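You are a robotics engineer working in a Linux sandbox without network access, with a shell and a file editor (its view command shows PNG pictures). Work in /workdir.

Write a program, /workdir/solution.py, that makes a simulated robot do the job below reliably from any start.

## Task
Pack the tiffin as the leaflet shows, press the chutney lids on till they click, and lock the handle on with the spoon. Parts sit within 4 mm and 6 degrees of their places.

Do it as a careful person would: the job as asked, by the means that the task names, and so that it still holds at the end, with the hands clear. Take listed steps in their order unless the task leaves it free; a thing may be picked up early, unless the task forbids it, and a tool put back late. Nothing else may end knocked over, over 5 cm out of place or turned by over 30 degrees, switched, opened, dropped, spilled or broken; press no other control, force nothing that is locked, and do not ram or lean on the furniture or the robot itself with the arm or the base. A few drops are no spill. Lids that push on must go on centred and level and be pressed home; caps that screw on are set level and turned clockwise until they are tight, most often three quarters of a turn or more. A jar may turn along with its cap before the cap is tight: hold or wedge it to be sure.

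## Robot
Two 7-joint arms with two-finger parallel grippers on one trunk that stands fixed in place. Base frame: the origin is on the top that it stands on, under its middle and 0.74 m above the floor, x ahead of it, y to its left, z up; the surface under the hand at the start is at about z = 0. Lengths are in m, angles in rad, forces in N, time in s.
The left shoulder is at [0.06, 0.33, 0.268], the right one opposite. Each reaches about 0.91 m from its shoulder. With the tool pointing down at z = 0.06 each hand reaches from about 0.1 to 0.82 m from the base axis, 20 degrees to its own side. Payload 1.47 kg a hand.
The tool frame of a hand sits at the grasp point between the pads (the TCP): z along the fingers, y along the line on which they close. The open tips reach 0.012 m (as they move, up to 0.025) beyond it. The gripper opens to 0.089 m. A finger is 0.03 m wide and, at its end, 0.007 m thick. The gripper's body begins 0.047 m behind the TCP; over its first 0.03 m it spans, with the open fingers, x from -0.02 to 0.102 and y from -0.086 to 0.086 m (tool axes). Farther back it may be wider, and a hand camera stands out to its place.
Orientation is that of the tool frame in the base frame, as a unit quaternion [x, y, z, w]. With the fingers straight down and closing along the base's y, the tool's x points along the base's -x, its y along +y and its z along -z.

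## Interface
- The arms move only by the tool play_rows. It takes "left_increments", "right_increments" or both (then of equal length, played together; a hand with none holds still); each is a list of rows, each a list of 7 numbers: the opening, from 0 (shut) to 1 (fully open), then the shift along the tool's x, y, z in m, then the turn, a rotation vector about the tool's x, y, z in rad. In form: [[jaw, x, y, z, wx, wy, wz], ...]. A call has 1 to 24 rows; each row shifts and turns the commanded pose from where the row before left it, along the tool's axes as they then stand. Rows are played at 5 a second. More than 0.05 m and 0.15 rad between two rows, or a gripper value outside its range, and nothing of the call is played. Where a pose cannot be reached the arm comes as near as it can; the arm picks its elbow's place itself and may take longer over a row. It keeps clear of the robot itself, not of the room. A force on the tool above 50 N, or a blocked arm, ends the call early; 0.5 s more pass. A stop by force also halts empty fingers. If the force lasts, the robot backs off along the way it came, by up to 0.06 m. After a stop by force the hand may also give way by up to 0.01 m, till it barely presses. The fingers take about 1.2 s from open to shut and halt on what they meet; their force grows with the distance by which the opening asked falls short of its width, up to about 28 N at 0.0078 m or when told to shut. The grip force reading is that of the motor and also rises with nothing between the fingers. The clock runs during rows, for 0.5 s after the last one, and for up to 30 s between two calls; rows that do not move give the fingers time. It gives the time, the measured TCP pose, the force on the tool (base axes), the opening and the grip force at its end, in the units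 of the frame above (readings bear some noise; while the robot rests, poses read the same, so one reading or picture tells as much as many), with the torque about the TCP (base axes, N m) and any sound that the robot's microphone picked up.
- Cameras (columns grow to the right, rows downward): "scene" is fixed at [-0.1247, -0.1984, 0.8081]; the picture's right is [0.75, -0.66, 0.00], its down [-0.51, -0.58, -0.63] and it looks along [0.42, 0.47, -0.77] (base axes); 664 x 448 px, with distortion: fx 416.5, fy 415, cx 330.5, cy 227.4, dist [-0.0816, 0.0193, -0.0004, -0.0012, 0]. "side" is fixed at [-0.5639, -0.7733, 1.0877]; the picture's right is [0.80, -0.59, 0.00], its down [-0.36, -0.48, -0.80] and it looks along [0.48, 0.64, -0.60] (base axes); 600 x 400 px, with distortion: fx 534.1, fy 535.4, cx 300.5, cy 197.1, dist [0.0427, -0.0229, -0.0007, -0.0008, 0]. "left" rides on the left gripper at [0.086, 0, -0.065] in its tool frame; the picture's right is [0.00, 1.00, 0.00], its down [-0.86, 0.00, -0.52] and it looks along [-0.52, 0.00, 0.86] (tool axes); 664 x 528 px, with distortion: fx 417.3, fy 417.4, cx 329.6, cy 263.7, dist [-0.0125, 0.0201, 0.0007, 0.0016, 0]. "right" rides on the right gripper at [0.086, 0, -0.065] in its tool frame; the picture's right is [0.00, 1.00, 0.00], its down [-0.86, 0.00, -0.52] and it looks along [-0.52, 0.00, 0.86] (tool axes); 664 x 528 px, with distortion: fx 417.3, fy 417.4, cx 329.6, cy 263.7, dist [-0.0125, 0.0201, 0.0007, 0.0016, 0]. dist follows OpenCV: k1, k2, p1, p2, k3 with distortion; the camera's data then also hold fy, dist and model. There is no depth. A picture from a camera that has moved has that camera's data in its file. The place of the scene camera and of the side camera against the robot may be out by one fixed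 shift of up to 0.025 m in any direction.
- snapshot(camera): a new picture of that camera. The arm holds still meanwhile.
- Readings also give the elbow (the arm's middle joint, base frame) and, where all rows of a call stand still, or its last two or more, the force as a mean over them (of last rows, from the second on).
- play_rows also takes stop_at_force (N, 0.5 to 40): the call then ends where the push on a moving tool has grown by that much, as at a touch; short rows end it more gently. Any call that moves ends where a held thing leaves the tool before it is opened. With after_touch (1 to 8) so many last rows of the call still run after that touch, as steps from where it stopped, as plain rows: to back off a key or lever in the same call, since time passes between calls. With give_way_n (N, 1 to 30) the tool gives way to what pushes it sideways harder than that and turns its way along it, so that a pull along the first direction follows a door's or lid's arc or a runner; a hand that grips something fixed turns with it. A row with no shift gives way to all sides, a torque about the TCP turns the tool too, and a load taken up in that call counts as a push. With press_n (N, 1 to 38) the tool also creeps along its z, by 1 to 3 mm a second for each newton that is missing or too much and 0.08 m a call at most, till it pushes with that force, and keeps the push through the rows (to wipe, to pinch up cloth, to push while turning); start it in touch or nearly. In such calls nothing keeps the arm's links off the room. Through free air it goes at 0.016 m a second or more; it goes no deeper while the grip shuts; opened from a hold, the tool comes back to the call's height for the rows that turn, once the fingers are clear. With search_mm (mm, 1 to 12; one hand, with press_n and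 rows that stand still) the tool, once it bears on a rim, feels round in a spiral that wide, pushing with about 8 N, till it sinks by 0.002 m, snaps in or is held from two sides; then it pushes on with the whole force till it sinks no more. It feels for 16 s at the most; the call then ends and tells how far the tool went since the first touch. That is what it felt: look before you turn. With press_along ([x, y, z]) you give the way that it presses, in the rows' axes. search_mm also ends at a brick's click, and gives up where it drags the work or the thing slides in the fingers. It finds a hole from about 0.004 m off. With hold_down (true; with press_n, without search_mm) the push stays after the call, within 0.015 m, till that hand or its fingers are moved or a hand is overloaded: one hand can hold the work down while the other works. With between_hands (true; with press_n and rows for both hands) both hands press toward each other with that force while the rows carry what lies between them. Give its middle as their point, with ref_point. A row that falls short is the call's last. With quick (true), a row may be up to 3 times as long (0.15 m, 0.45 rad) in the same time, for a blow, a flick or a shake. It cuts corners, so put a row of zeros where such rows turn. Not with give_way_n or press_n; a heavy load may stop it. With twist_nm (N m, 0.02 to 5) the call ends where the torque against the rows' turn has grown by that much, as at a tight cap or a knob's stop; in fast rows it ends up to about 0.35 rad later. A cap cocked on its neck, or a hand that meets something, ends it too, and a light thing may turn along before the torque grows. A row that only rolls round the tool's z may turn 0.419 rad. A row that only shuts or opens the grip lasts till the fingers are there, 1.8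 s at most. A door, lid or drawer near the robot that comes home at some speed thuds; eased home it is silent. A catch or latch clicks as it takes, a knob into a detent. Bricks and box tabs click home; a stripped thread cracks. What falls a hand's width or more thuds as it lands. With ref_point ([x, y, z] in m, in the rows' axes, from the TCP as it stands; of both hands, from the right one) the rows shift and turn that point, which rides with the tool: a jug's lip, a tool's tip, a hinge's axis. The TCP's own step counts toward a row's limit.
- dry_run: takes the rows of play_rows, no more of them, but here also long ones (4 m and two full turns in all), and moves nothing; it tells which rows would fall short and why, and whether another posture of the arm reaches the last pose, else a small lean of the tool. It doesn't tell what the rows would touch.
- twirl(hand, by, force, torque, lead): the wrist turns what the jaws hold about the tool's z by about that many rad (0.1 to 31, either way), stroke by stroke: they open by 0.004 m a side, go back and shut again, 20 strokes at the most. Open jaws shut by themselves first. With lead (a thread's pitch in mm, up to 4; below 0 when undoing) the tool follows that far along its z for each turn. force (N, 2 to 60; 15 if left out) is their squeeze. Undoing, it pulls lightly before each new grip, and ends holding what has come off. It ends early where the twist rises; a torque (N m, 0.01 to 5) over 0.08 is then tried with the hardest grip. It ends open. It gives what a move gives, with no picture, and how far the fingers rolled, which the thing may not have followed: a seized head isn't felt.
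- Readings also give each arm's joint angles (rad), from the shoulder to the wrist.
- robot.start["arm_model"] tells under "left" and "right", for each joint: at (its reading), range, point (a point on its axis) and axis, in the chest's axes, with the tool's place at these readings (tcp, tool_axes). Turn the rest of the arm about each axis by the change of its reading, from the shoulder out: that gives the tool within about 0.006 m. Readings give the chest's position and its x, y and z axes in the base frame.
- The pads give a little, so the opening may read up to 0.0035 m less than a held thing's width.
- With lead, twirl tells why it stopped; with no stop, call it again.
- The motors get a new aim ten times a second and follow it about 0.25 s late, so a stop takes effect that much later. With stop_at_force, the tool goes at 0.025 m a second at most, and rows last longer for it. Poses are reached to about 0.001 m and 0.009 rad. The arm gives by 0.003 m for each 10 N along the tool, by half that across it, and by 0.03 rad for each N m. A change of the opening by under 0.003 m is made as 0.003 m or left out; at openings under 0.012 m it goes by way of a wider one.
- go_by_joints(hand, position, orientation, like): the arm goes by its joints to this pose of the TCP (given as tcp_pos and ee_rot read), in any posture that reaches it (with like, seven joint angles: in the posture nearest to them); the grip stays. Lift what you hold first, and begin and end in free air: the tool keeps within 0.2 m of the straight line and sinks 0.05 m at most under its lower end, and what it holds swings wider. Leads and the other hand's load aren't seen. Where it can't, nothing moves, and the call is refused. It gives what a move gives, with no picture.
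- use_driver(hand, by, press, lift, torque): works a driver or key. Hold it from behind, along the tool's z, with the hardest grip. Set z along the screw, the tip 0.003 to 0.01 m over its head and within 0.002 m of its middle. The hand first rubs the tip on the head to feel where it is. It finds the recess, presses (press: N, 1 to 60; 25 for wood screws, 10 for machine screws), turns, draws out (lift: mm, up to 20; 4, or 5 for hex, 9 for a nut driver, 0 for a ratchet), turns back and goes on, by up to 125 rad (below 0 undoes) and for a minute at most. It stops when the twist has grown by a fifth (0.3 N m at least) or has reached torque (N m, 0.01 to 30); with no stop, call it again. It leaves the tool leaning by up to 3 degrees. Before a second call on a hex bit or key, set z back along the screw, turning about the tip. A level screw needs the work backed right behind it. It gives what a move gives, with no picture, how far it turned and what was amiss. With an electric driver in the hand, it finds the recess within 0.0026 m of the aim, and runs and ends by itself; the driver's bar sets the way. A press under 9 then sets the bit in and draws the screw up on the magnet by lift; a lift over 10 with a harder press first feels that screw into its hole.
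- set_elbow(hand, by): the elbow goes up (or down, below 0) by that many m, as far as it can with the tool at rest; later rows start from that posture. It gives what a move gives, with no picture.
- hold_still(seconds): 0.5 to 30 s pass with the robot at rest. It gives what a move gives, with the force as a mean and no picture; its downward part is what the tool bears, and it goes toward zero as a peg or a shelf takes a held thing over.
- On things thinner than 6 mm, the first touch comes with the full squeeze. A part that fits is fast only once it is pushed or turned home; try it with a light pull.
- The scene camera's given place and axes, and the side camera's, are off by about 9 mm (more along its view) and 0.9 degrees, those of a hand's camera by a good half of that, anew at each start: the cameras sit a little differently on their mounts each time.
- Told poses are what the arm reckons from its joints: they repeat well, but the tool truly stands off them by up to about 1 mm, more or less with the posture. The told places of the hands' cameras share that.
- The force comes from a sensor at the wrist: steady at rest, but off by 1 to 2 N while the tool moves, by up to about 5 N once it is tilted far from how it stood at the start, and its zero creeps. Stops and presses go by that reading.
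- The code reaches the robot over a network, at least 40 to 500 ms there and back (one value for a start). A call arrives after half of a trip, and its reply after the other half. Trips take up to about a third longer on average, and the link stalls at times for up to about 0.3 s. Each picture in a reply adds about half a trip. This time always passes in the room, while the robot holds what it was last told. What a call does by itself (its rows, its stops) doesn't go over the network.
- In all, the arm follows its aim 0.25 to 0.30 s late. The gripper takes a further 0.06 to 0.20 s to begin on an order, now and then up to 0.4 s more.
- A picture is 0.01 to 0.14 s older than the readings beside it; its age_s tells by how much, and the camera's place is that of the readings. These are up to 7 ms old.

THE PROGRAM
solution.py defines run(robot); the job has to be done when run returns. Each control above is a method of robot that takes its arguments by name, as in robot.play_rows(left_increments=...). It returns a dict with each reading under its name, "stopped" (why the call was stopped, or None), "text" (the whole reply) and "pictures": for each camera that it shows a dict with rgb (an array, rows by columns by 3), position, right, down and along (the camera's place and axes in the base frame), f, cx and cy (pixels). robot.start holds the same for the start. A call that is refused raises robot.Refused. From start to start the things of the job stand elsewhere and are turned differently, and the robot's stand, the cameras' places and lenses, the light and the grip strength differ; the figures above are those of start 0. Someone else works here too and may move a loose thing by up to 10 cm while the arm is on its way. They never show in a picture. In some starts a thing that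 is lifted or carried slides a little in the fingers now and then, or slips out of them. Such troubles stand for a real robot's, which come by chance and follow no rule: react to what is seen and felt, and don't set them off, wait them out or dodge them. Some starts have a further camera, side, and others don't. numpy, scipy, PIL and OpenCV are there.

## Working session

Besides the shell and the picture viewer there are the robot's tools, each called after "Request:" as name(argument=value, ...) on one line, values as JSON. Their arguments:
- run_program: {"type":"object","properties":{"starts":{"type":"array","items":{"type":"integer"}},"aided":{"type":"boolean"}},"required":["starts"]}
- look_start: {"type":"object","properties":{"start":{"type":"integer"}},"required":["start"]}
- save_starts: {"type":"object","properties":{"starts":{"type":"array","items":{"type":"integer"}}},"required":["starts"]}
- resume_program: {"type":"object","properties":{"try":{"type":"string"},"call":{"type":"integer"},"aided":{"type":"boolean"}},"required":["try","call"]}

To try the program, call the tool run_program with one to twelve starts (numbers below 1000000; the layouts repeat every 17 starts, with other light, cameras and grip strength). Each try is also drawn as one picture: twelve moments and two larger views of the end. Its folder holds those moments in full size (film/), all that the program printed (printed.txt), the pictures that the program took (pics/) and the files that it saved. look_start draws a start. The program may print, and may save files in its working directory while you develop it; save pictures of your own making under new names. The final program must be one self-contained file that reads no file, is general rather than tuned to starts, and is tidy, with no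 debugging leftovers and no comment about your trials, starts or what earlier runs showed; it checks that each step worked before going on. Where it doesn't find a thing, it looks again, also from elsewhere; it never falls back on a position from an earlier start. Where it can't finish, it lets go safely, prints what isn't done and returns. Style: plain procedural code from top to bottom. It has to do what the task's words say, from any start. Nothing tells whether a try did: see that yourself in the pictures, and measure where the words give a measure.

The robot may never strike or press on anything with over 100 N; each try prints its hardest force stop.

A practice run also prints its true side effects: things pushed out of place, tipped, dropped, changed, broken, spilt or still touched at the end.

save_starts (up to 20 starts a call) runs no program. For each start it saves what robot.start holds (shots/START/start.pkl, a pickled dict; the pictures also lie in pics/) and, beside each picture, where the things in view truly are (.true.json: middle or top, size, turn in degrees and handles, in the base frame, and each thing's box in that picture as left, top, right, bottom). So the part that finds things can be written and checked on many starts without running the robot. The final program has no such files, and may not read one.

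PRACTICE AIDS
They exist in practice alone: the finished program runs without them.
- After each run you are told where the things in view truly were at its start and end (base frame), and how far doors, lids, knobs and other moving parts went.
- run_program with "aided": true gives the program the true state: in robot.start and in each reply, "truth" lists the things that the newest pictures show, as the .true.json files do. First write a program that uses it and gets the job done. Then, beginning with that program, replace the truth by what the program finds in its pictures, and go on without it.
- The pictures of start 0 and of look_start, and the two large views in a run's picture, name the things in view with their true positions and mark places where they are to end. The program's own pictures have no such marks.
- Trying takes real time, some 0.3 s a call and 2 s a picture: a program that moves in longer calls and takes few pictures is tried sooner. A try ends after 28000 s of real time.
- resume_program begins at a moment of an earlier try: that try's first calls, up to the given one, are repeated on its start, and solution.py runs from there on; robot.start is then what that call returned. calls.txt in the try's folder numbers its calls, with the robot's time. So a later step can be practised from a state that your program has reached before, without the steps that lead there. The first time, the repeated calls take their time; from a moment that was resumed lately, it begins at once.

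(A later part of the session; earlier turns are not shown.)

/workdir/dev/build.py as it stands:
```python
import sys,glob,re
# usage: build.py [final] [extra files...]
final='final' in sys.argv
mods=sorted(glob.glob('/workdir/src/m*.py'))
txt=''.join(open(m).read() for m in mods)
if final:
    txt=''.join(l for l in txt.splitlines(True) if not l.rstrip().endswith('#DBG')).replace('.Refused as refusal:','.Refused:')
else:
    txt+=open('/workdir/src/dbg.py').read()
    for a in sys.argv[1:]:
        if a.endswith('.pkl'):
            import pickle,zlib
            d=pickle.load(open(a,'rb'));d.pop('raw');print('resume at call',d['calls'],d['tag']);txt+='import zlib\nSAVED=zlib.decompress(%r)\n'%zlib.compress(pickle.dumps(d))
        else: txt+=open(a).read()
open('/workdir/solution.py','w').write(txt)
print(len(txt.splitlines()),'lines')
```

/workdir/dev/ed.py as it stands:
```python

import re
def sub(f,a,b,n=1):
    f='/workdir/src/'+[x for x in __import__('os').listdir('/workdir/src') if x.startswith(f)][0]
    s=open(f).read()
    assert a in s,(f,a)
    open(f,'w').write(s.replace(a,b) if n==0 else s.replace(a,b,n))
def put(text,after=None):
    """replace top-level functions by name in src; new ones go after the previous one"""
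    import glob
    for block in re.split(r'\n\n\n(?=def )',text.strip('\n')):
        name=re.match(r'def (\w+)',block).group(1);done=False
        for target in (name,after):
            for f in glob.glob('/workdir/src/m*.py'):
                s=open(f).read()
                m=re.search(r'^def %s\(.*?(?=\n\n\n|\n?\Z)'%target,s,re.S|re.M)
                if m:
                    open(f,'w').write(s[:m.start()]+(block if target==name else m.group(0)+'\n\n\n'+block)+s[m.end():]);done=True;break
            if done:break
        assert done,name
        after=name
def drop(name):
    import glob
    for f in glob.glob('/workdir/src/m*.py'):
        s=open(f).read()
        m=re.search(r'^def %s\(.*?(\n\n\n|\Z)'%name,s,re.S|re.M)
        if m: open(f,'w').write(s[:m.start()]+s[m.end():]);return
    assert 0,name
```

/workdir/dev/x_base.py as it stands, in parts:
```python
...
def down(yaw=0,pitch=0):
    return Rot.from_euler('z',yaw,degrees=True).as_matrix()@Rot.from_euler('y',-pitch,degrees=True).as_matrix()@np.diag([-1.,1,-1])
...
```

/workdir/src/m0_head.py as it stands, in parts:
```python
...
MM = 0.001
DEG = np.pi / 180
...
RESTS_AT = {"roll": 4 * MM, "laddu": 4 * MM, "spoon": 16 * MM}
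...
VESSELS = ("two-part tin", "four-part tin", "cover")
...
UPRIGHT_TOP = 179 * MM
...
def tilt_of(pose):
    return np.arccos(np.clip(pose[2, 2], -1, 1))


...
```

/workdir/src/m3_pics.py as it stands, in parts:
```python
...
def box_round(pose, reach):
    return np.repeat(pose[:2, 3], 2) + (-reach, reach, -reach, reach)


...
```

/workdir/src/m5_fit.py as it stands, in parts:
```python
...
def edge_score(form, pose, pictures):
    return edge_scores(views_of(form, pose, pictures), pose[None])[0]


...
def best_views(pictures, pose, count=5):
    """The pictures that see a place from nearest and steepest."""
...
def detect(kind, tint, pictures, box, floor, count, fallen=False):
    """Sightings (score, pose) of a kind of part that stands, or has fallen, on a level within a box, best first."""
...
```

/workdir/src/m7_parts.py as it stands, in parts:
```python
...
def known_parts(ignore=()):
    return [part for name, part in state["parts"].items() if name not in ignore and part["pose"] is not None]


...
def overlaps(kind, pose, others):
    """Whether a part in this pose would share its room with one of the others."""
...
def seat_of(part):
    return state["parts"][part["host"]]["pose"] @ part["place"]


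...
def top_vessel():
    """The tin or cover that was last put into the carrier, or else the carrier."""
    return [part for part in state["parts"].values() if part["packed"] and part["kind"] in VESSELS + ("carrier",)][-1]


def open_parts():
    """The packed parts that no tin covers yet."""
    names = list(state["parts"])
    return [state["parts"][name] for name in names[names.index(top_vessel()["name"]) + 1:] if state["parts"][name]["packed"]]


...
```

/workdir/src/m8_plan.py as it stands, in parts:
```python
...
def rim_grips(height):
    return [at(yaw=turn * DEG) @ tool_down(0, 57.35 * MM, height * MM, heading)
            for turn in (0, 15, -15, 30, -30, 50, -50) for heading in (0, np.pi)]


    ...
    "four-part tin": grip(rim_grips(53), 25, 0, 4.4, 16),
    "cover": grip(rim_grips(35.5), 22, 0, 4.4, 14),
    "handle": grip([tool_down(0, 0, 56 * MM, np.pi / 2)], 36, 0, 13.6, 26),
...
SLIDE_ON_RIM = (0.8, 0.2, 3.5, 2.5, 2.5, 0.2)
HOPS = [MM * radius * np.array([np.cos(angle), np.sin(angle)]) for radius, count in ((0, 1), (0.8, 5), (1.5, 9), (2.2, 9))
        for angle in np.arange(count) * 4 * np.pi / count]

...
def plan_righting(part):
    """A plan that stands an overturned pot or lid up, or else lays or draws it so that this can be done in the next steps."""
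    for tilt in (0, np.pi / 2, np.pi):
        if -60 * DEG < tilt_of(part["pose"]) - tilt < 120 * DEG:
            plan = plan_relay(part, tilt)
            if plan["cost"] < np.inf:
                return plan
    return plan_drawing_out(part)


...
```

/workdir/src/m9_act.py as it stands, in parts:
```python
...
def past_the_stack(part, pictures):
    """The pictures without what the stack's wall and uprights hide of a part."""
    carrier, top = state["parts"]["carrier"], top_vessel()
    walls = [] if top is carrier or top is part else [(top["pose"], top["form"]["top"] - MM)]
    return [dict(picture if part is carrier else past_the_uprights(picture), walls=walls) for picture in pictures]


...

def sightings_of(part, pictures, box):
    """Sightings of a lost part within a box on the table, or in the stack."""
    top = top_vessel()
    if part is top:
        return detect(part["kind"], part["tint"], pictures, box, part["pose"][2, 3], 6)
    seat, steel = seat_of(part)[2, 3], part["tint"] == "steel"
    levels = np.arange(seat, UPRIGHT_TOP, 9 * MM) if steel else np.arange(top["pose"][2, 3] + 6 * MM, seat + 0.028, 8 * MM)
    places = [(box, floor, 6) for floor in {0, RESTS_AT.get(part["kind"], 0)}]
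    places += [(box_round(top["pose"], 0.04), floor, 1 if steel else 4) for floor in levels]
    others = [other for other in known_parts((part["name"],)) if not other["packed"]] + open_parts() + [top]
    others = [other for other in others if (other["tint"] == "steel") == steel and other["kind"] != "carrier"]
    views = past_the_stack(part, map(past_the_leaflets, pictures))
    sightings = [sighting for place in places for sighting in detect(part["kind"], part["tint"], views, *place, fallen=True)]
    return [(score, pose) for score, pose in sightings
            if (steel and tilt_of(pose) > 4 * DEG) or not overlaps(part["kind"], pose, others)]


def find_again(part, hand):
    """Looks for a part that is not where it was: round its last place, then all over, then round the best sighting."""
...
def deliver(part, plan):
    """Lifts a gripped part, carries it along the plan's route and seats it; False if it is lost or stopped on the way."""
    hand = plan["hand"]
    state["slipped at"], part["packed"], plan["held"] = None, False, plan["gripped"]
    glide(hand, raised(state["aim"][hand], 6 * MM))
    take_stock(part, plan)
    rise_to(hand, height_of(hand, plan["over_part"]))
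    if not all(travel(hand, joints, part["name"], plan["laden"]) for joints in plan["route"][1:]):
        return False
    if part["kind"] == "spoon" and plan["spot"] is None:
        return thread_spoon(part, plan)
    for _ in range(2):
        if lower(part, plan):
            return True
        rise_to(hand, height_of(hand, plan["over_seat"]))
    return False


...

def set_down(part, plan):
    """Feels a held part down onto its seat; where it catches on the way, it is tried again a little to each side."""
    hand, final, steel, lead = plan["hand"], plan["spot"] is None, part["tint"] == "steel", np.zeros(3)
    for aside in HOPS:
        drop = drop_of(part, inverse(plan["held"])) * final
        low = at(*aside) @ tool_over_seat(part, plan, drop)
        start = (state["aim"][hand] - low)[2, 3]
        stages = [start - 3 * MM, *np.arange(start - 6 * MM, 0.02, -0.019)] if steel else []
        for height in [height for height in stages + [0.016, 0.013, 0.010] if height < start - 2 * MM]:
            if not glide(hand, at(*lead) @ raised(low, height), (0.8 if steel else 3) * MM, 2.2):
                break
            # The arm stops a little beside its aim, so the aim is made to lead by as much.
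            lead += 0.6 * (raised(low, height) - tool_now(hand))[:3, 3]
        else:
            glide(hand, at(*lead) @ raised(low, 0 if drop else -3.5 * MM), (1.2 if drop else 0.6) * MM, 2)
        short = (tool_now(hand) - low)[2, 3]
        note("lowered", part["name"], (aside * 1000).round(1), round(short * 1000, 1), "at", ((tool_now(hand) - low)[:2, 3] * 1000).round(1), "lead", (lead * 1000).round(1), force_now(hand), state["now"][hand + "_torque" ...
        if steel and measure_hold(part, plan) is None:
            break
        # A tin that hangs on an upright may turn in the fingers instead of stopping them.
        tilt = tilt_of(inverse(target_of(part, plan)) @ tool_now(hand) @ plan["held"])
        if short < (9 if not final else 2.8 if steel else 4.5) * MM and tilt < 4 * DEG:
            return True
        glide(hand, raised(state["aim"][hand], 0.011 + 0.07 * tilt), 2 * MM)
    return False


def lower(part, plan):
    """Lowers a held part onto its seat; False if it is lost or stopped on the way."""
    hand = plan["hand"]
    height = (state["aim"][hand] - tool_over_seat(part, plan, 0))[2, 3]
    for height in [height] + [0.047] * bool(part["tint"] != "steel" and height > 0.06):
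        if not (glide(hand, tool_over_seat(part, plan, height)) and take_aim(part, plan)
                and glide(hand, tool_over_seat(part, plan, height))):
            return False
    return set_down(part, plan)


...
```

```bash
cd /workdir && time python3 dev/t_hold.py tin,cover 'runs/05[46]_start*' > /tmp/hold_after.txt 2>&1;  grep -c "^ " /tmp/hold_after.txt; grep -c SLID /tmp/hold_after.txt; grep -B3 SLID /tmp/hold_after.txt | cut -c1-190 | head -60; tail -3 /tmp/hold_after.txt | cut -c1-200
```

```text
80
12
 0.77 0.77 slid [ 1.2 -0.4 0. -1.5 5.2 1.2] held [ 0. 0. 0. 0. 0. -0.]
054_start51 cover pitch 0 stock [-0.1 -0.2 -0.2 0.7 0.8 18.9]
 0.65 0.66 slid [-0.7 0.6 -0.9 10. -1.3 0.9] held [-0. 0. 0. 0. -0. -0.]
 0.53 0.67 slid [-0.8 0.7 -1.5 16.2 3.8 -1.8] SLID held [-0.6 -0.3 0.6 16.2 -3.8 1.8]
--
 0.63 0.63 slid [-0.7 -0.1 0.6 1.6 -0.2 -0.9] held [-0. 0. 0. -0. 0. -0.]
054_start53 middle tin pitch 0 stock [-1.4 -0.3 -0.7 1. 31.2 -0.9]
 0.74 0.75 slid [ 0.3 -0.3 -0.8 -7.6 1.6 1.1] held [ 0. 0. 0. 0. -0. 0.]
 0.07 0.68 slid [ -0.5 0. 4.9 -21. -33.9 1. ] SLID held [ 1.8 0.8 -6.1 20.9 -33.9 -1.1]
--
 -0.01 0.15 slid [ -0.7 0.1 12.1 -18.9 22.4 -0.3] LOST
 -0.02 0.14 slid [ -0.5 0. 3.8 -124.3 75.3 -0.5] LOST
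054_start55 lower tin pitch 0 stock [ 1. 0.6 -1.1 13.6 -5.1 17.1]
 0.25 0.78 slid [ 0.1 0. 4.1 -8.7 -9.6 -0.1] SLID held [ 0.3 0.4 -4.6 8.7 -9.6 0.1]
--
 0.72 0.7 slid [-0.3 -0. 1.9 -3.5 15.3 -3.2] held [ 0. 0. 0. -0. 0. 0.]
054_start56 upper tin pitch 0 stock [ 1.9 -0.4 -1.4 11.2 -8.4 22.8]
 0.78 0.79 slid [-0.6 -0.4 -0.2 -0. 1.5 1.5] held [ 0. -0. 0. -0. -0. 0.]
 0.23 0.77 slid [-0.7 -0.2 5.5 -1.6 0. 4.9] SLID held [ 0.4 -0.1 -5.6 1.6 0.1 -4.9]
--
 0.67 0.68 slid [-0.8 -0.4 0.4 4.4 -0.6 1.5] held [-0. 0. 0. -0. -0. 0.]
056_start57 cover pitch -0 stock [ 0.4 -0.3 -0.1 -0.9 7.9 5.1]
 0.63 0.64 slid [ 0.1 -0.1 -0.4 -14.6 -1.1 -0.8] held [ 0. -0. 0. 0. 0. 0.]
 0.46 0.56 slid [ -0.1 -0.3 -0.5 -23.3 1.3 1. ] SLID held [-0. 0.2 -0.8 23.3 1.3 -1.1]
--
056_start58 middle tin pitch -0 stock [ 1. 0.5 -0. 5.8 -8.4 3.4]
 0.68 0.68 slid [-0.5 0.1 0.1 1.7 -0.1 -0.5] held [ 0. 0. 0. 0. -0. 0.]
056_start58 upper tin pitch 0 stock [ 0.9 0.4 0.2 1.7 6.4 17.4]
 0.59 0.7 slid [ 1.2 -0.2 -1.6 -7. -22.9 -6.3] SLID held [ 0.1 0.1 1.2 6.9 -23. 6.3]
 0.7 0.8 slid [-0.1 -0.6 1.2 7.6 21.5 8.9] SLID held [-1.1 -0.8 0.5 -0.5 -1.5 -2.7]
--
056_start61 lower tin pitch -0 stock [ -0.7 -0.2 -0.3 1.4 8.8 -17.2]
 0.74 0.73 slid [-0.9 -0.1 1.5 -0.4 15.1 5.9] held [ 0. 0. 0. -0. -0. 0.]
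056_start61 middle tin pitch 0 stock [ 2. -0.9 -0.2 2.4 -19.1 11.8]
 0.51 0.8 slid [-1.2 0.1 2.5 3.6 4.4 1.8] SLID held [ 0.9 -0.2 -2.3 -2.4 5.2 -1.9]
056_start61 upper tin pitch -0 stock [ 2.2 -0.8 -1.1 12.2 -1.7 22.1]
 0.33 0.76 slid [ 0.4 0.5 1.6 1.7 -2.9 -3.2] SLID held [-0.1 0.5 -1.5 -1.6 -2.9 3.2]
056_start61 cover pitch -0 stock [ 1. -0.5 0.7 3. -6.5 -3.4]
 0.56 0.62 slid [-0.6 -0.6 0.2 9.9 -4.9 2.7] held [ 0. 0. 0. -0. 0. -0.]
 0.38 0.62 slid [-0.5 -0.6 0.5 -4.4 28.6 4.2] SLID held [ -0.2 0.5 -0.2 -4.5 -28.6 -4.1]
 0.28 0.51 slid [ -0.7 -0.1 -0.2 -10. 73.5 1.1] SLID held [ 0.6 0.4 0.6 -14.2 -102.2 -5.4]
--
 0.62 0.72 slid [ 0.4 0.4 0.4 1.7 -8.2 -1.6] held [ 0. 0. 0. -0. 0. -0.]
056_start62 cover pitch 0 stock [ 0. -0.5 0.2 5.7 -2.8 6.4]
 0.66 0.67 slid [-0.7 -0.6 0.5 5.5 -8.2 2.2] held [ 0. 0. 0. 0. -0. 0.]
 0.48 0.63 slid [ -1.2 -0.3 2.2 -12. 5.5 -0.7] SLID held [ -1.1 0. -1.4 -11.9 -5.5 1.4]
056_start62 cover pitch 0 stock [ 0. -0.5 0.2 5.7 -2.8 6.4]
 0.66 0.67 slid [-0.7 -0.6 0.5 5.5 -8.2 2.2] held [ 0. 0. 0. 0. -0. 0.]
 0.48 0.63 slid [ -1.2 -0.3 2.2 -12. 5.5 -0.7] SLID held [ -1.1 0. -1.4 -11.9 -5.5 1.4]
real	0m4.199s
user	0m7.338s
sys	0m0.215s
```

```bash
cd /workdir && python3 - <<'E'
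exec(open('/workdir/dev/ed.py').read())
sub('m8','rim_grips(35.5)','rim_grips(33)')
sub('m8','''HOPS = [MM * radius * np.array([np.cos(angle), np.sin(angle)]) for radius, count in ((0, 1), (0.8, 5), (1.5, 9), (2.2, 9))
        for angle in np.arange(count) * 4 * np.pi / count]''','''# Rounds of level offsets at which a part is tried when it catches on its way down.
HOPS = [[(0, 0)] + [(radius * MM * np.cos(angle), radius * MM * np.sin(angle)) for angle in np.arange(count) * 4 * np.pi / count]
        for radius, count in ((0.8, 5), (1.5, 9), (2.2, 9))]''')
sub('m9','''    for _ in range(2):
        if lower(part, plan):''','''    for hops in HOPS:
        if lower(part, plan, hops):''')
sub('m9','def set_down(part, plan):','def set_down(part, plan, hops):')
sub('m9','for aside in HOPS:','for aside in hops:')
sub('m9','(aside * 1000).round(1)','(np.array(aside) * 1000).round(1)')
sub('m9','def lower(part, plan):','def lower(part, plan, hops):')
sub('m9','    return set_down(part, plan)','    return set_down(part, plan, hops)')
sub('m8','"""A plan that stands an overturned pot or lid up, or else lays or draws it so that this can be done in the next steps."""','"""A plan that stands an overturned pot or lid up, or else lays or draws it so that this can be done next."""')
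put('''def sightings_of(part, pictures, box):
    """Sightings of a lost part within a box on the table, or in the stack."""
    top, loose = top_vessel(), [other for other in known_parts((part["name"],)) if not other["packed"]]
    if part is top:
        # The food in a tin hides its colour, so a filled one goes by its edges alone.
        return [(edge_score(part["form"], pose, best_views(pictures, pose)) if open_parts() else score, pose)
                for score, pose in detect(part["kind"], part["tint"], pictures, box, part["pose"][2, 3], 6)
                if not overlaps(part["kind"], pose, [other for other in loose if other["kind"] in VESSELS])]
    seat, steel = seat_of(part)[2, 3], part["tint"] == "steel"
    levels = np.arange(seat, UPRIGHT_TOP, 9 * MM) if steel else np.arange(top["pose"][2, 3] + 6 * MM, seat + 0.028, 8 * MM)
    places = [(box, floor, 6) for floor in {0, RESTS_AT.get(part["kind"], 0)}]
    places += [(box_round(top["pose"], 0.04), floor, 1 if steel else 4) for floor in levels]
    others = [other for other in loose + open_parts() + [top]
              if (other["tint"] == "steel") == steel and other["kind"] != "carrier"]
    views = past_the_stack(part, map(past_the_leaflets, pictures))
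    sightings = [sighting for place in places for sighting in detect(part["kind"], part["tint"], views, *place, fallen=True)]
    return [(score, pose) for score, pose in sightings
            if (steel and tilt_of(pose) > 4 * DEG) or not overlaps(part["kind"], pose, others)]''')
E
grep -n "HOPS" src/*.py; python3 dev/build.py >/dev/null; python3 dev/t_top.py 068_start92 | cut -c1-60; awk 'length>125{print FILENAME": "FNR": "length}' src/m*.py | head -20
```

```text
src/m8_plan.py:69:HOPS = [[(0, 0)] + [(radius * MM * np.cos(angle), radius * MM * np.sin(angle)) for angle in np.arange(count) * 4 * np.pi / count]
src/m9_act.py:334:    for hops in HOPS:
92 1 carrier 0.82 0.4 0 edge 0.78 tint 0.97 cross 0.34
92 2 lower tin 0.87 0.2 1 edge 0.86 tint 0.97 cross -0.17
92 3 lower tin 0.89 1.0 0 edge 0.76 tint 0.67 cross -0.30
92 4 lower tin 0.89 2.2 -1 edge 0.63 tint 0.37 cross -0.43
92 5 middle tin 0.89 3.6 0 edge 0.50 tint 0.97 cross -0.13
92 6 middle tin 0.88 0.4 0 edge 0.84 tint 0.78 cross -0.17
92 7 middle tin 0.89 0.2 0 edge 0.88 tint 0.57 cross -0.21
92 8 middle tin 0.88 0.1 0 edge 0.88 tint 0.50 cross -0.15
92 9 middle tin 0.89 0.0 0 edge 0.88 tint 0.48 cross -0.10
92 10 upper tin 0.86 3.2 0 edge 0.53 tint 0.96 cross 0.79
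92 11 upper tin 0.87 0.3 0 edge 0.84 tint 0.86 cross 0.83
92 12 upper tin 0.87 0.5 0 edge 0.83 tint 0.75 cross 0.90
92 13 upper tin 0.88 0.1 0 edge 0.87 tint 0.72 cross 0.92
92 14 upper tin 0.87 0.5 0 edge 0.81 tint 0.57 cross 0.78
92 15 cover 0.84 0.3 1 edge 0.81 tint 0.97 cross -0.13
92 16 cover 0.56 0.2 -3 edge 0.50 tint 0.97 cross 0.11
92 17 cover 0.53 0.2 -6 edge 0.50 tint 0.95 cross 0.20
src/m2_move.py: 82: 166
src/m2_move.py: 96: 147
src/m3_pics.py: 183: 169
src/m8_plan.py: 69: 129
src/m9_act.py: 32: 165
src/m9_act.py: 130: 156
src/m9_act.py: 300: 244
src/m9_act.py: 371: 238
src/m9_act.py: 417: 136
src/m9_act.py: 510: 158
src/m9_act.py: 568: 167
```

```bash
cd /workdir && python3 - <<'E'
exec(open('/workdir/dev/ed.py').read())
sub('m9','''    top, loose = top_vessel(), [other for other in known_parts((part["name"],)) if not other["packed"]]
    if part is top:
''','''    top, loose = top_vessel(), [other for other in known_parts((part["name"],)) if not (other["packed"] or other["lost"])]
    if part is top:
''')
sub('m8','''HOPS = [[(0, 0)] + [(radius * MM * np.cos(angle), radius * MM * np.sin(angle)) for angle in np.arange(count) * 4 * np.pi / count]
        for radius, count in ((0.8, 5), (1.5, 9), (2.2, 9))]''','''HOPS = [[(0, 0)] + [(radius * np.cos(angle), radius * np.sin(angle)) for angle in np.arange(count) * 4 * np.pi / count]
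        for radius, count in ((0.8 * MM, 5), (1.5 * MM, 9), (2.2 * MM, 9))]''')
E
for r in 056_start57 056_start58 056_start59 056_start60 056_start62 068_start92 068_start93; do echo "== $r"; grep -h "laddu . seen\|no way" runs/$r/log.txt | cut -c1-110; done
```

```text
== 056_start57
[1596.3] ! first laddu r seen [-2.5  0.3] true [-2.6 -0.3 -1.5] y0.0 t35/0
[1642.3] ! first laddu r seen [ 0.5 -1.1] true [ 0.4 -1.4 -1.5] y0.0 t35/0
[1749.7] ! second laddu l seen [373.8  -6.7] true [44.4 42.6 -1.5] y0.0 t35/0
[1888.8] ! second laddu l seen [ 0.6 -0.1] true [ 0.6  0.4 -1.5] y0.0 t35/0
[2024.5] ! third laddu l seen [0.9 0.4] true [ 1.4  0.4 -1.5] y0.0 t35/0
[2157.2] ! fourth laddu l seen [ 0.1 -0.9] true [ 0.  -2.  -1.5] y0.0 t35/0
== 056_start58
[1469.8] ! first laddu l seen [-2.9 -1.3] true [-2.7 -1.3 -1.5] y0.0 t35/0
[1510.0] ! first laddu l seen [-4.3 -1.1] true [-4.7 -1.4 -1.5] y0.0 t35/0
[1544.6] ! first laddu l seen [-5.5 -1.4] true [-6.7 -0.5 -1.5] y0.0 t34/0
[1585.2] ! first laddu l seen [0.  0.1] true [ 0.3 -0.2 -1.5] y0.0 t35/0
[1697.6] ! second laddu l seen [-0.8 -0.8] true [-0.2 -0.8 -1.5] y0.0 t35/0
[1845.1] ! third laddu l seen [-0.7  1. ] true [-0.8  0.2 -1.5] y0.0 t35/0
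[1877.7]  refused right [-2.5878  0.6532  2.7753  2.5798  2.9051 -1.1919 -0.7002] it found no way there; nothi
[1879.4]  refused right [-2.5878  0.6532  2.7753  2.5798  2.9051 -1.1919 -0.7002] it found no way there; nothi
[2003.2] ! fourth laddu r seen [2.2 0.2] true [ 2.8 -0.1 -1.5] y0.0 t35/0
[2045.9] ! fourth laddu r seen [2.2 1.4] true [ 2.8  0.9 -1.5] y0.0 t35/0
[2079.1] ! fourth laddu r seen [1.6 3. ] true [ 2.7  2.8 -1.5] y0.0 t35/0
[2114.0] ! fourth laddu r seen [1.7 1.4] true [ 2.8  0.9 -1.5] y0.0 t35/0
== 056_start59
[1502.2] ! first laddu l seen [-1.  -0.4] true [-1.   1.  -1.5] y0.0 t35/0
[1609.9] ! second laddu l seen [0.8 1.4] true [ 1.   2.  -1.5] y0.0 t35/0
[1727.4] ! third laddu l seen [-2.6  0.3] true [-3.   1.  -1.5] y0.0 t35/0
[1765.3] ! third laddu l seen [0.4 1.2] true [ 0.   2.  -1.5] y0.0 t35/0
[1885.2] ! fourth laddu l seen [-1.4  0.6] true [-1.   1.  -1.5] y0.0 t35/0
== 056_start60
[1628.5] ! first laddu l seen [-2.2 -0.9] true [-3.1 -0.6 -1.5] y0.0 t35/0
[1664.2] ! first laddu l seen [-2.4 -0.6] true [-3.1 -0.6 -1.5] y0.0 t35/0
[1701.9] ! first laddu l seen [-1.9 -0.9] true [-2.1 -0.7 -1.5] y0.0 t35/0
[1811.8] ! second laddu l seen [-0.5 -0.8] true [-1.1 -1.1 -1.5] y0.0 t35/0
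[1923.4] ! third laddu l seen [-1.1  0.5] true [-2.1  1.2 -1.5] y0.0 t35/0
[2049.1] ! fourth laddu l seen [-1.2  1.2] true [-1.7  1.2 -1.5] y0.0 t35/0
== 056_start62
[1835.5] ! first laddu l seen [-4.  -0.4] true [-5.1 -0.1 -1.5] y0.0 t35/0
[1890.2] ! first laddu l seen [0.8 0.2] true [ 0.8  1.2 -1.5] y0.0 t35/0
[2025.7] ! second laddu l seen [-0.1 -0.7] true [ 0.1 -0.2 -1.5] y0.0 t35/0
[2164.8] ! third laddu l seen [-1.7  0.6] true [-2.3  1.8 -1.5] y0.0 t35/0
[2211.2] ! third laddu l seen [-1.8  0.8] true [-2.3  1.8 -1.5] y0.0 t35/0
[2343.3] ! fourth laddu l seen [-1.1 -0.4] true [-0.9  1.1 -1.5] y0.0 t35/0
[2383.3] ! third laddu l seen [-1.7  0.8] true [-2.3  1.8 -1.5] y0.0 t35/0
== 068_start92
[1430.3] ! first laddu l seen [0.2 0.4] true [-0.5  0.6 -1.5] y0.0 t35/0
[1539.1] ! second laddu l seen [-0.7 -0.4] true [-0.5 -0.6 -1.5] y0.0 t35/0
[1571.3]  refused right [-2.398   0.7419  2.6816  2.448   2.8317 -1.39   -1.9052] it found no way there; nothi
[1573.5]  refused right [-2.398   0.7419  2.6816  2.448   2.8317 -1.39   -1.9052] it found no way there; nothi
[1651.3] ! third laddu r seen [374.8 -84.4] true [43.5  0.6 -1.5] y0.0 t35/0
[1793.0] ! third laddu r seen [-2.7 -4.5] true [-3.3 -4.7 -1.5] y0.0 t35/0
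[1838.8] ! third laddu r seen [-2.7  1.9] true [-2.8  2.3 -1.5] y0.0 t35/0
[1888.2] ! third laddu r seen [-0.2  1.4] true [ 0.2  2.5 -1.5] y0.0 t39/0
[2114.1] ! fourth laddu l seen [0.8 0.6] true [ 0.5  1.5 -1.5] y0.0 t35/0
== 068_start93
[1317.6] ! first laddu l seen [-1.1 -0.8] true [-1.8  0.7 -1.5] y0.0 t35/0
[1421.6] ! second laddu l seen [-1.4  4. ] true [-2.4  4.1 -1.5] y0.0 t39/0
[1463.3] ! second laddu l seen [0.4 0.8] true [ 0.7  1.2 -1.5] y0.0 t35/0
[1571.5] ! third laddu l seen [ 2.6 -1.3] true [ 3.2 -0.6 -1.5] y0.0 t35/0
[1620.5] ! third laddu l seen [ 1.5 -1.5] true [ 1.2 -0.7 -1.5] y0.0 t39/0
[1667.3] ! third laddu l seen [ 0.4 -1.5] true [-0.8 -0.8 -1.5] y0.0 t39/0
[1791.6] ! fourth laddu l seen [-0.7  0.3] true [-1.2  0.7 -1.5] y0.0 t35/0
```

```bash
cd /workdir && python3 dev/build.py && python3 dev/lint.py | head
```

```text
2249 lines
unused ['restore', 'time'] twice []
undefined top side
undefined top lean
undefined top t
undefined top hand
undefined top z
undefined top line
undefined top x
undefined top y
undefined top angle
```

Request:
run_program(starts=[93,95,96,97])

```text
start 93: the program ran to its end; ended at 2212 s after 1166 calls; force stops 0; side effects: none; picture: runs/077_start93/film.png
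truly, at the start (base frame, m): tiffin carrier middle [0.279, 0.103, 0.09], turned 179.0 degrees; two-part tiffin tin middle [0.216, 0.269, 0.025], turned 24.0 degrees; two-part tiffin tin middle [0.318, 0.476, 0.025], turned 31.0 degrees; four-part tiffin tin middle [0.511, 0.455, 0.025], turned 4.0 degrees; shallow tiffin cover middle [0.434, 0.219, 0.009], turned -95.0 degrees; carrying handle middle [0.447, 0.069, 0.025], turned 2.0 degrees; locking spoon middle [0.432, -0.176, 0.019], turned -75.0 degrees; cheela roll middle [0.299, -0.033, 0.015], turned -2.0 degrees; cheela roll middle [0.299, -0.093, 0.015], turned 3.0 degrees; laddu middle [0.268, -0.152, 0.019], turned 90.0 degrees; laddu middle [0.268, -0.214, 0.019], turned 160.0 degrees; laddu middle [0.33, -0.152, 0.019], turned -130.0 degrees; laddu middle [0.33, -0.214, 0.019], turned -60.0 degrees; mint chutney pot middle [0.463, -0.018, 0.014], turned 101.0 degrees; tomato chutney pot middle [0.114, -0.112, 0.014], turned 87.0 degrees; chutney pot lid middle [0.555, -0.243, 0.005], turned -139.0 degrees
truly, at the end (base frame, m): tiffin carrier middle [0.278, 0.104, 0.09], turned 179.0 degrees; two-part tiffin tin middle [0.279, 0.104, 0.029], turned -2.0 degrees; two-part tiffin tin middle [0.278, 0.104, 0.073], turned -1.0 degrees; four-part tiffin tin middle [0.277, 0.105, 0.117], turned -1.0 degrees; shallow tiffin cover middle [0.277, 0.105, 0.145], turned -2.0 degrees; carrying handle middle [0.278, 0.104, 0.178], turned 179.0 degrees; locking spoon middle [0.295, 0.104, 0.161], turned -1.0 degrees; cheela roll middle [0.28, 0.124, 0.021], turned 178.0 degrees; cheela roll middle [0.278, 0.085, 0.021], turned 178.0 degrees; laddu middle [0.258, 0.127, 0.112], turned 40.0 degrees; laddu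 middle [0.301, 0.083, 0.112], turned -38.0 degrees; laddu middle [0.301, 0.126, 0.112], turned 46.0 degrees; laddu middle [0.253, 0.082, 0.112], turned -90.0 degrees; mint chutney pot middle [0.277, 0.076, 0.068], turned 55.0 degrees; tomato chutney pot middle [0.277, 0.132, 0.068], turned -4.0 degrees; chutney pot lid middle [0.277, 0.132, 0.08], turned -56.0 degrees
The tiffin is packed and locked.
{'left the tool': 1, 'lowered': 23, ' plan ': 30}

start 95: the program ran to its end; ended at 2220 s after 1065 calls; force stops 0; side effects: none; picture: runs/077_start95/film.png
truly, at the start (base frame, m): tiffin carrier middle [0.239, 0.354, 0.09], turned -9.0 degrees; two-part tiffin tin middle [0.108, 0.521, 0.025], turned -92.0 degrees; two-part tiffin tin middle [0.121, 0.729, 0.025], turned 76.0 degrees; four-part tiffin tin middle [0.417, 0.699, 0.025], turned -58.0 degrees; shallow tiffin cover middle [0.402, 0.445, 0.009], turned -83.0 degrees; carrying handle middle [0.409, 0.304, 0.025], turned -3.0 degrees; locking spoon middle [0.45, 0.135, 0.019], turned -88.0 degrees; cheela roll middle [0.238, 0.209, 0.015], turned -1.0 degrees; cheela roll middle [0.239, 0.149, 0.015], turned 4.0 degrees; laddu middle [0.208, 0.09, 0.019], turned 91.0 degrees; laddu middle [0.209, 0.028, 0.019], turned 161.0 degrees; laddu middle [0.27, 0.091, 0.019], turned -129.0 degrees; laddu middle [0.271, 0.029, 0.019], turned -59.0 degrees; mint chutney pot middle [0.381, 0.157, 0.014], turned 164.0 degrees; tomato chutney pot middle [0.116, 0.022, 0.014], turned -2.0 degrees; chutney pot lid middle [0.375, 0.057, 0.005], turned -158.0 degrees
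truly, at the end (base frame, m): tiffin carrier middle [0.239, 0.352, 0.09], turned -10.0 degrees; two-part tiffin tin middle [0.239, 0.352, 0.073], turned -10.0 degrees; two-part tiffin tin middle [0.239, 0.352, 0.029], turned 170.0 degrees; four-part tiffin tin middle [0.239, 0.352, 0.117], turned 170.0 degrees; shallow tiffin cover middle [0.238, 0.353, 0.145], turned 169.0 degrees; carrying handle middle [0.239, 0.352, 0.178], turned -11.0 degrees; locking spoon middle [0.256, 0.348, 0.161], turned -10.0 degrees; cheela roll middle [0.244, 0.372, 0.021], turned -10.0 degrees; cheela roll middle [0.237, 0.332, 0.021], turned -10.0 degrees; laddu middle [0.257, 0.326, 0.112], turned -61.0 degrees; laddu middle [0.221, 0.377, 0.112], turned 57.0 degrees; laddu middle [0.213, 0.334, 0.112], turned -72.0 degrees; laddu middle [0.266, 0.37, 0.112], turned 99.0 degrees; mint chutney pot middle [0.234, 0.323, 0.068], turned -114.0 degrees; tomato chutney pot middle [0.243, 0.382, 0.068], turned 48.0 degrees; chutney pot lid middle [0.234, 0.323, 0.08], turned 139.0 degrees
The tiffin is packed and locked.
{'lowered': 21, ' plan ': 21}

start 96: the program ran to its end; ended at 2329 s after 1149 calls; force stops 0; side effects: none; picture: runs/077_start96/film.png
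truly, at the start (base frame, m): tiffin carrier middle [0.292, 0.068, 0.09], turned -93.0 degrees; two-part tiffin tin middle [0.222, 0.261, 0.025], turned -78.0 degrees; two-part tiffin tin middle [0.214, 0.446, 0.025], turned 105.0 degrees; four-part tiffin tin middle [0.455, 0.369, 0.025], turned -82.0 degrees; shallow tiffin cover middle [0.443, 0.172, 0.009], turned -94.0 degrees; carrying handle middle [0.46, -0.014, 0.025], turned 5.0 degrees; locking spoon middle [0.462, -0.219, 0.019], turned -112.0 degrees; cheela roll middle [0.29, -0.091, 0.015], turned 0.0 degrees; cheela roll middle [0.292, -0.151, 0.015], turned 5.0 degrees; laddu middle [0.263, -0.211, 0.019], turned 92.0 degrees; laddu middle [0.265, -0.273, 0.019], turned 162.0 degrees; laddu middle [0.325, -0.209, 0.019], turned -128.0 degrees; laddu middle [0.327, -0.271, 0.019], turned -58.0 degrees; mint chutney pot middle [0.254, -0.351, 0.014], turned -76.0 degrees; tomato chutney pot middle [0.625, -0.219, 0.014], turned -40.0 degrees; chutney pot lid middle [0.094, -0.163, 0.005], turned -58.0 degrees
truly, at the end (base frame, m): tiffin carrier middle [0.288, 0.068, 0.09], turned -94.0 degrees; two-part tiffin tin middle [0.288, 0.068, 0.073], turned -95.0 degrees; two-part tiffin tin middle [0.289, 0.068, 0.029], turned 85.0 degrees; four-part tiffin tin middle [0.287, 0.068, 0.117], turned 86.0 degrees; shallow tiffin cover middle [0.288, 0.069, 0.145], turned 85.0 degrees; carrying handle middle [0.289, 0.067, 0.178], turned 85.0 degrees; locking spoon middle [0.287, 0.053, 0.161], turned -94.0 degrees; cheela roll middle [0.308, 0.066, 0.021], turned 85.0 degrees; cheela roll middle [0.27, 0.07, 0.021], turned -96.0 degrees; laddu middle [0.311, 0.087, 0.112], turned -96.0 degrees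; laddu middle [0.265, 0.048, 0.112], turned -102.0 degrees; laddu middle [0.266, 0.091, 0.112], turned 143.0 degrees; laddu middle [0.307, 0.046, 0.112], turned 88.0 degrees; mint chutney pot middle [0.259, 0.071, 0.068], turned 55.0 degrees; tomato chutney pot middle [0.316, 0.064, 0.068], turned 14.0 degrees; chutney pot lid middle [0.316, 0.064, 0.08], turned -55.0 degrees
The tiffin is packed and locked.
{'left the tool': 1, 'lowered': 20, ' plan ': 29}

start 97: the program ran to its end; ended at 2343 s after 1114 calls; force stops 0; side effects: none; picture: runs/077_start97/film.png
truly, at the start (base frame, m): tiffin carrier middle [0.304, 0.165, 0.09], turned -91.0 degrees; two-part tiffin tin middle [0.207, 0.36, 0.025], turned 78.0 degrees; two-part tiffin tin middle [0.287, 0.542, 0.025], turned -75.0 degrees; four-part tiffin tin middle [0.492, 0.499, 0.025], turned 89.0 degrees; shallow tiffin cover middle [0.433, 0.331, 0.009], turned -85.0 degrees; carrying handle middle [0.464, 0.109, 0.025], turned 0.0 degrees; locking spoon middle [0.509, -0.081, 0.019], turned -90.0 degrees; cheela roll middle [0.323, -0.007, 0.015], turned -8.0 degrees; cheela roll middle [0.316, -0.066, 0.015], turned -3.0 degrees; laddu middle [0.279, -0.122, 0.019], turned 84.0 degrees; laddu middle [0.272, -0.183, 0.019], turned 154.0 degrees; laddu middle [0.341, -0.128, 0.019], turned -136.0 degrees; laddu middle [0.334, -0.19, 0.019], turned -66.0 degrees; mint chutney pot middle [0.323, 0.299, 0.014], turned -83.0 degrees; tomato chutney pot middle [0.455, -0.023, 0.014], turned 4.0 degrees; chutney pot lid middle [0.585, -0.149, 0.005], turned -102.0 degrees
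truly, at the end (base frame, m): tiffin carrier middle [0.301, 0.166, 0.09], turned -90.0 degrees; two-part tiffin tin middle [0.3, 0.166, 0.073], turned 90.0 degrees; two-part tiffin tin middle [0.3, 0.166, 0.029], turned 90.0 degrees; four-part tiffin tin middle [0.3, 0.166, 0.117], turned -90.0 degrees; shallow tiffin cover middle [0.3, 0.165, 0.145], turned 90.0 degrees; carrying handle middle [0.301, 0.166, 0.178], turned 90.0 degrees; locking spoon middle [0.3, 0.149, 0.161], turned -90.0 degrees; cheela roll middle [0.32, 0.165, 0.021], turned 91.0 degrees; cheela roll middle [0.281, 0.166, 0.021], turned -90.0 degrees; laddu middle [0.278, 0.142, 0.112], turned 138.0 degrees; laddu middle [0.322, 0.188, 0.112], turned 123.0 degrees; laddu middle [0.322, 0.144, 0.112], turned -66.0 degrees; laddu middle [0.279, 0.187, 0.112], turned -69.0 degrees; mint chutney pot middle [0.271, 0.165, 0.068], turned -151.0 degrees; tomato chutney pot middle [0.328, 0.166, 0.068], turned 14.0 degrees; chutney pot lid middle [0.271, 0.165, 0.08], turned -42.0 degrees
The tiffin is packed and locked.
{'search': 5, 'lowered': 21, ' plan ': 28}
```

```bash
cd /workdir; cat dev/judge.py; ls runs/077_start93 | grep -v pkl; python3 dev/judge.py <<'E'
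93 278 104 179|t 279 104;t 278 104;t 277 105;t 277 105;t 278 104;s 295 104;r 280 124;r 278 85;l 258 127;l 301 83;l 301 126;l 253 82;p 277 76;p 277 132
95 239 352 -10|t 239 352;t 238 353;s 256 348;r 244 372;r 237 332;l 257 326;l 221 377;l 213 334;l 266 370;p 234 323;p 243 382
96 288 68 -94|t 289 68;t 287 68;t 288 69;t 289 67;s 287 53;r 308 66;r 270 70;l 311 87;l 265 48;l 266 91;l 307 46;p 259 71;p 316 64
97 301 166 -90|t 300 166;t 300 165;s 300 149;r 320 165;r 281 166;l 278 142;l 322 188;l 322 144;l 279 187;p 271 165;p 328 166
E
for s in 93 95 96 97; do echo == $s; grep -h "!\|left the tool" runs/077_start$s/log.txt | grep -v " seen " | cut -c1-170 | head -12;  grep -h "lowered cover\|hold cover" runs/077_start$s/log.txt | cut -c1-170; done
```

```text
import sys,numpy as np
# line: start cx cy yaw|kind x y;...  (mm, base frame); prints each part's offset from its nearest place in the carrier
P={'t':[(0,0)],'r':[(0,19),(0,-19)],'p':[(0,28.5),(0,-28.5)],'l':[(a,b) for a in(22,-22) for b in(22,-22)],'s':[(15.7,0),(-15.7,0)]}
for l in sys.stdin:
    if '|' not in l:continue
    h,b=l.split('|');n,x,y,w=h.split();w=np.radians(float(w));R=np.array([[np.cos(w),np.sin(w)],[-np.sin(w),np.cos(w)]]);o=[]
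    for it in b.split(';'):
        k,u,v=it.split();q=R@(float(u)-float(x),float(v)-float(y));o.append((k,np.linalg.norm(q-P[k],axis=1).min()))
    print(n,'worst %.1f'%max(d for _,d in o),' '.join('%s%.1f'%a for a in o))
calls.txt
film
film.png
log.txt
pics
printed.txt
solution.py
93 worst 2.6 t1.0 t0.0 t1.4 t1.4 t0.0 s1.3 r1.9 r0.3 l1.7 l2.0 l0.7 l2.6 p0.7 p1.6
95 worst 2.2 t0.0 t1.4 s2.0 r2.1 r1.8 l0.5 l0.5 l0.5 l1.5 p0.9 p2.2
96 worst 2.1 t1.0 t1.0 t1.0 t1.4 s0.7 r1.2 r1.2 l1.5 l0.6 l1.7 l2.0 p1.2 p2.1
97 worst 2.2 t1.0 t1.4 s1.6 r1.0 r1.0 l2.2 l1.0 l1.0 l1.0 p1.8 p1.5
== 93
[113.9] ! route right 0 None
[113.9] ! route right 1 None
[1523.0]  said play_rows stopped in row 2 (left hand): the held thing left the tool; the commanded pose is now the measured one
[1819.7] ! SLID fourth laddu
[1991.4]   picture 154 left hold cover
[1991.4]  hold cover 0.63 0.64 slid [-0.2 -0.1 -0.4  6.3 -3.7  2.1] true None 0.0044
[1991.4]  track carrier 0.65 moved [ 0.5 -0.2  0.   0.   0.   1. ] true None hold cover
[2010.4]  lowered cover [0 0] 5.6 at [-0.2 -1.3] lead [ 0.1 -0.4 -0.2] [ 0.6  1.5 -1.1] [-0.2, 0.18, 0.03]
[2011.4]   picture 155 left hold cover
[2011.4]  hold cover 0.71 0.72 slid [ 0.   0.1 -0.4  6.8 -1.9 -0.4] true None 0.0044
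[2019.7]  lowered cover [0.8 0. ] 5.2 at [ 0.3 -0.2] lead [0.3 1.  0. ] [ 0.4  1.6 -1. ] [-0.18, 0.16, 0.05]
[2020.7]   picture 156 left hold cover
[2020.7]  hold cover 0.75 0.74 slid [ 0.   0.2 -0.5 -0.4 -2.9 -0.4] true None 0.0044
[2030.5]  lowered cover [-0.6  0.5] 0.4 at [-0.5 -0.3] lead [ 0.2  1.5 -0.4] [ 1.3  1.2 -0.7] [-0.2, 0.17, 0.02]
[2031.5]   picture 157 left hold cover
[2031.5]  hold cover 0.72 0.73 slid [-0.   0.1 -0.2 -1.8 -3.8 -0.5] true None 0.0044
== 95
[142.2] ! route right 0 None
[142.2] ! route right 1 None
[2034.3]   picture 137 left hold cover
[2034.3]  hold cover 0.58 0.59 slid [ 0.2 -0.3  0.5  7.6 -0.6  2.3] true None 0.0044
[2034.3]  track carrier 0.66 moved [-0.2  0.2  0.  -0.  -0.  14.6] true None hold cover
[2055.4]  lowered cover [0 0] 0.9 at [-0.1  0.1] lead [-0.  -0.6 -0.8] [0.9 0.1 2.5] [-0.02, 0.12, -0.01]
[2056.6]   picture 138 left hold cover
[2056.6]  hold cover 0.61 0.58 slid [-0.1 -0.3  0.8  1.5 -6.9  1.2] true None 0.0044
== 96
[123.4] ! route right 0 None
[123.4] ! route right 1 None
[1771.0]  said play_rows stopped in row 3 (left hand): the held thing left the tool; the commanded pose is now the measured one
[1917.8] ! SLID fourth laddu
[2091.5]   picture 152 left hold cover
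[2091.5]  hold cover 0.53 0.68 slid [ 0.1 -0.3  0.5 11.7  0.2  0.3] true None 0.0045
[2091.5]  track carrier 0.58 moved [ 0.2  0.2  0.   0.  -0.   3.7] true None hold cover
[2110.8]  lowered cover [0 0] 5.1 at [-0.1  0.5] lead [-0.4  0.6 -1.1] [0.7 0.4 0.4] [-0.03, 0.04, -0.01]
[2112.0]   picture 153 left hold cover
[2112.0]  hold cover 0.57 0.72 slid [ 0.1  0.   0.2 15.4 -0.8 -0.6] true None 0.0045
[2121.0]  lowered cover [0.8 0. ] 4.7 at [-0.3 -0.2] lead [ 0.   0.8 -0.2] [-0.2  0.4  1.1] [-0.03, 0.06, -0.02]
[2122.2]   picture 154 left hold cover
[2122.2]  hold cover 0.6 0.73 slid [ 0.1 -0.2  0.6 14.3 -1.9 -0. ] true None 0.0045
[2132.8]  lowered cover [-0.6  0.5] 0.5 at [0.4 0.3] lead [-0.1  1.1  0. ] [0.3 0.2 1.6] [-0.01, 0.05, -0.03]
[2134.0]   picture 155 left hold cover
[2134.0]  hold cover 0.7 0.71 slid [ 0.  -0.   0.3  7.8 -1.6 -0.6] true None 0.0045
== 97
[130.7] ! route right 0 None
[130.7] ! route right 1 None
[265.6] ! SLID lower tin
[922.1] ! search green pot 0 0.81 [ 0.3155  0.3574 -0.0002] 0 None
[1922.4] ! SLID fourth laddu
[2211.4] ! SLID handle
[2093.3]   picture 154 left hold cover
[2093.3]  hold cover 0.68 0.68 slid [ 0.4 -0.2 -0.2 -9.6  0.4 -1. ] true None 0.0045
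[2093.3]  track carrier 0.58 moved [ 0.   0.1 -0.  -0.   0.  -1.4] true None hold cover
[2113.4]  lowered cover [0 0] 3.6 at [ 0.2 -0.3] lead [-0.8  0.1 -0.6] [-0.2  0.  -1.1] [0.05, -0.03, 0.01]
[2114.7]   picture 155 left hold cover
[2114.7]  hold cover 0.68 0.68 slid [ 0.3 -0.1 -0.5 -4.9 -1.  -0.6] true None 0.0045
[2122.4]  lowered cover [0.8 0. ] 4.7 at [0.2 0.2] lead [-0.8  0.1 -0.9] [-0.6  0.5 -0.2] [-0.02, -0.04, 0.0]
[2123.7]   picture 156 left hold cover
[2123.7]  hold cover 0.71 0.72 slid [ 0.3 -0.1 -0.6 -8.7 -1.5  0.2] true None 0.0045
[2134.7]  lowered cover [-0.6  0.5] 0.4 at [-0.  -0.8] lead [-1.1  0.2  0.2] [-0.1  0.   0.2] [0.04, -0.04, 0.02]
[2135.9]   picture 157 left hold cover
[2135.9]  hold cover 0.64 0.66 slid [ 0.5 -0.1 -0.5  2.   0.4 -0.7] true None 0.0045
```

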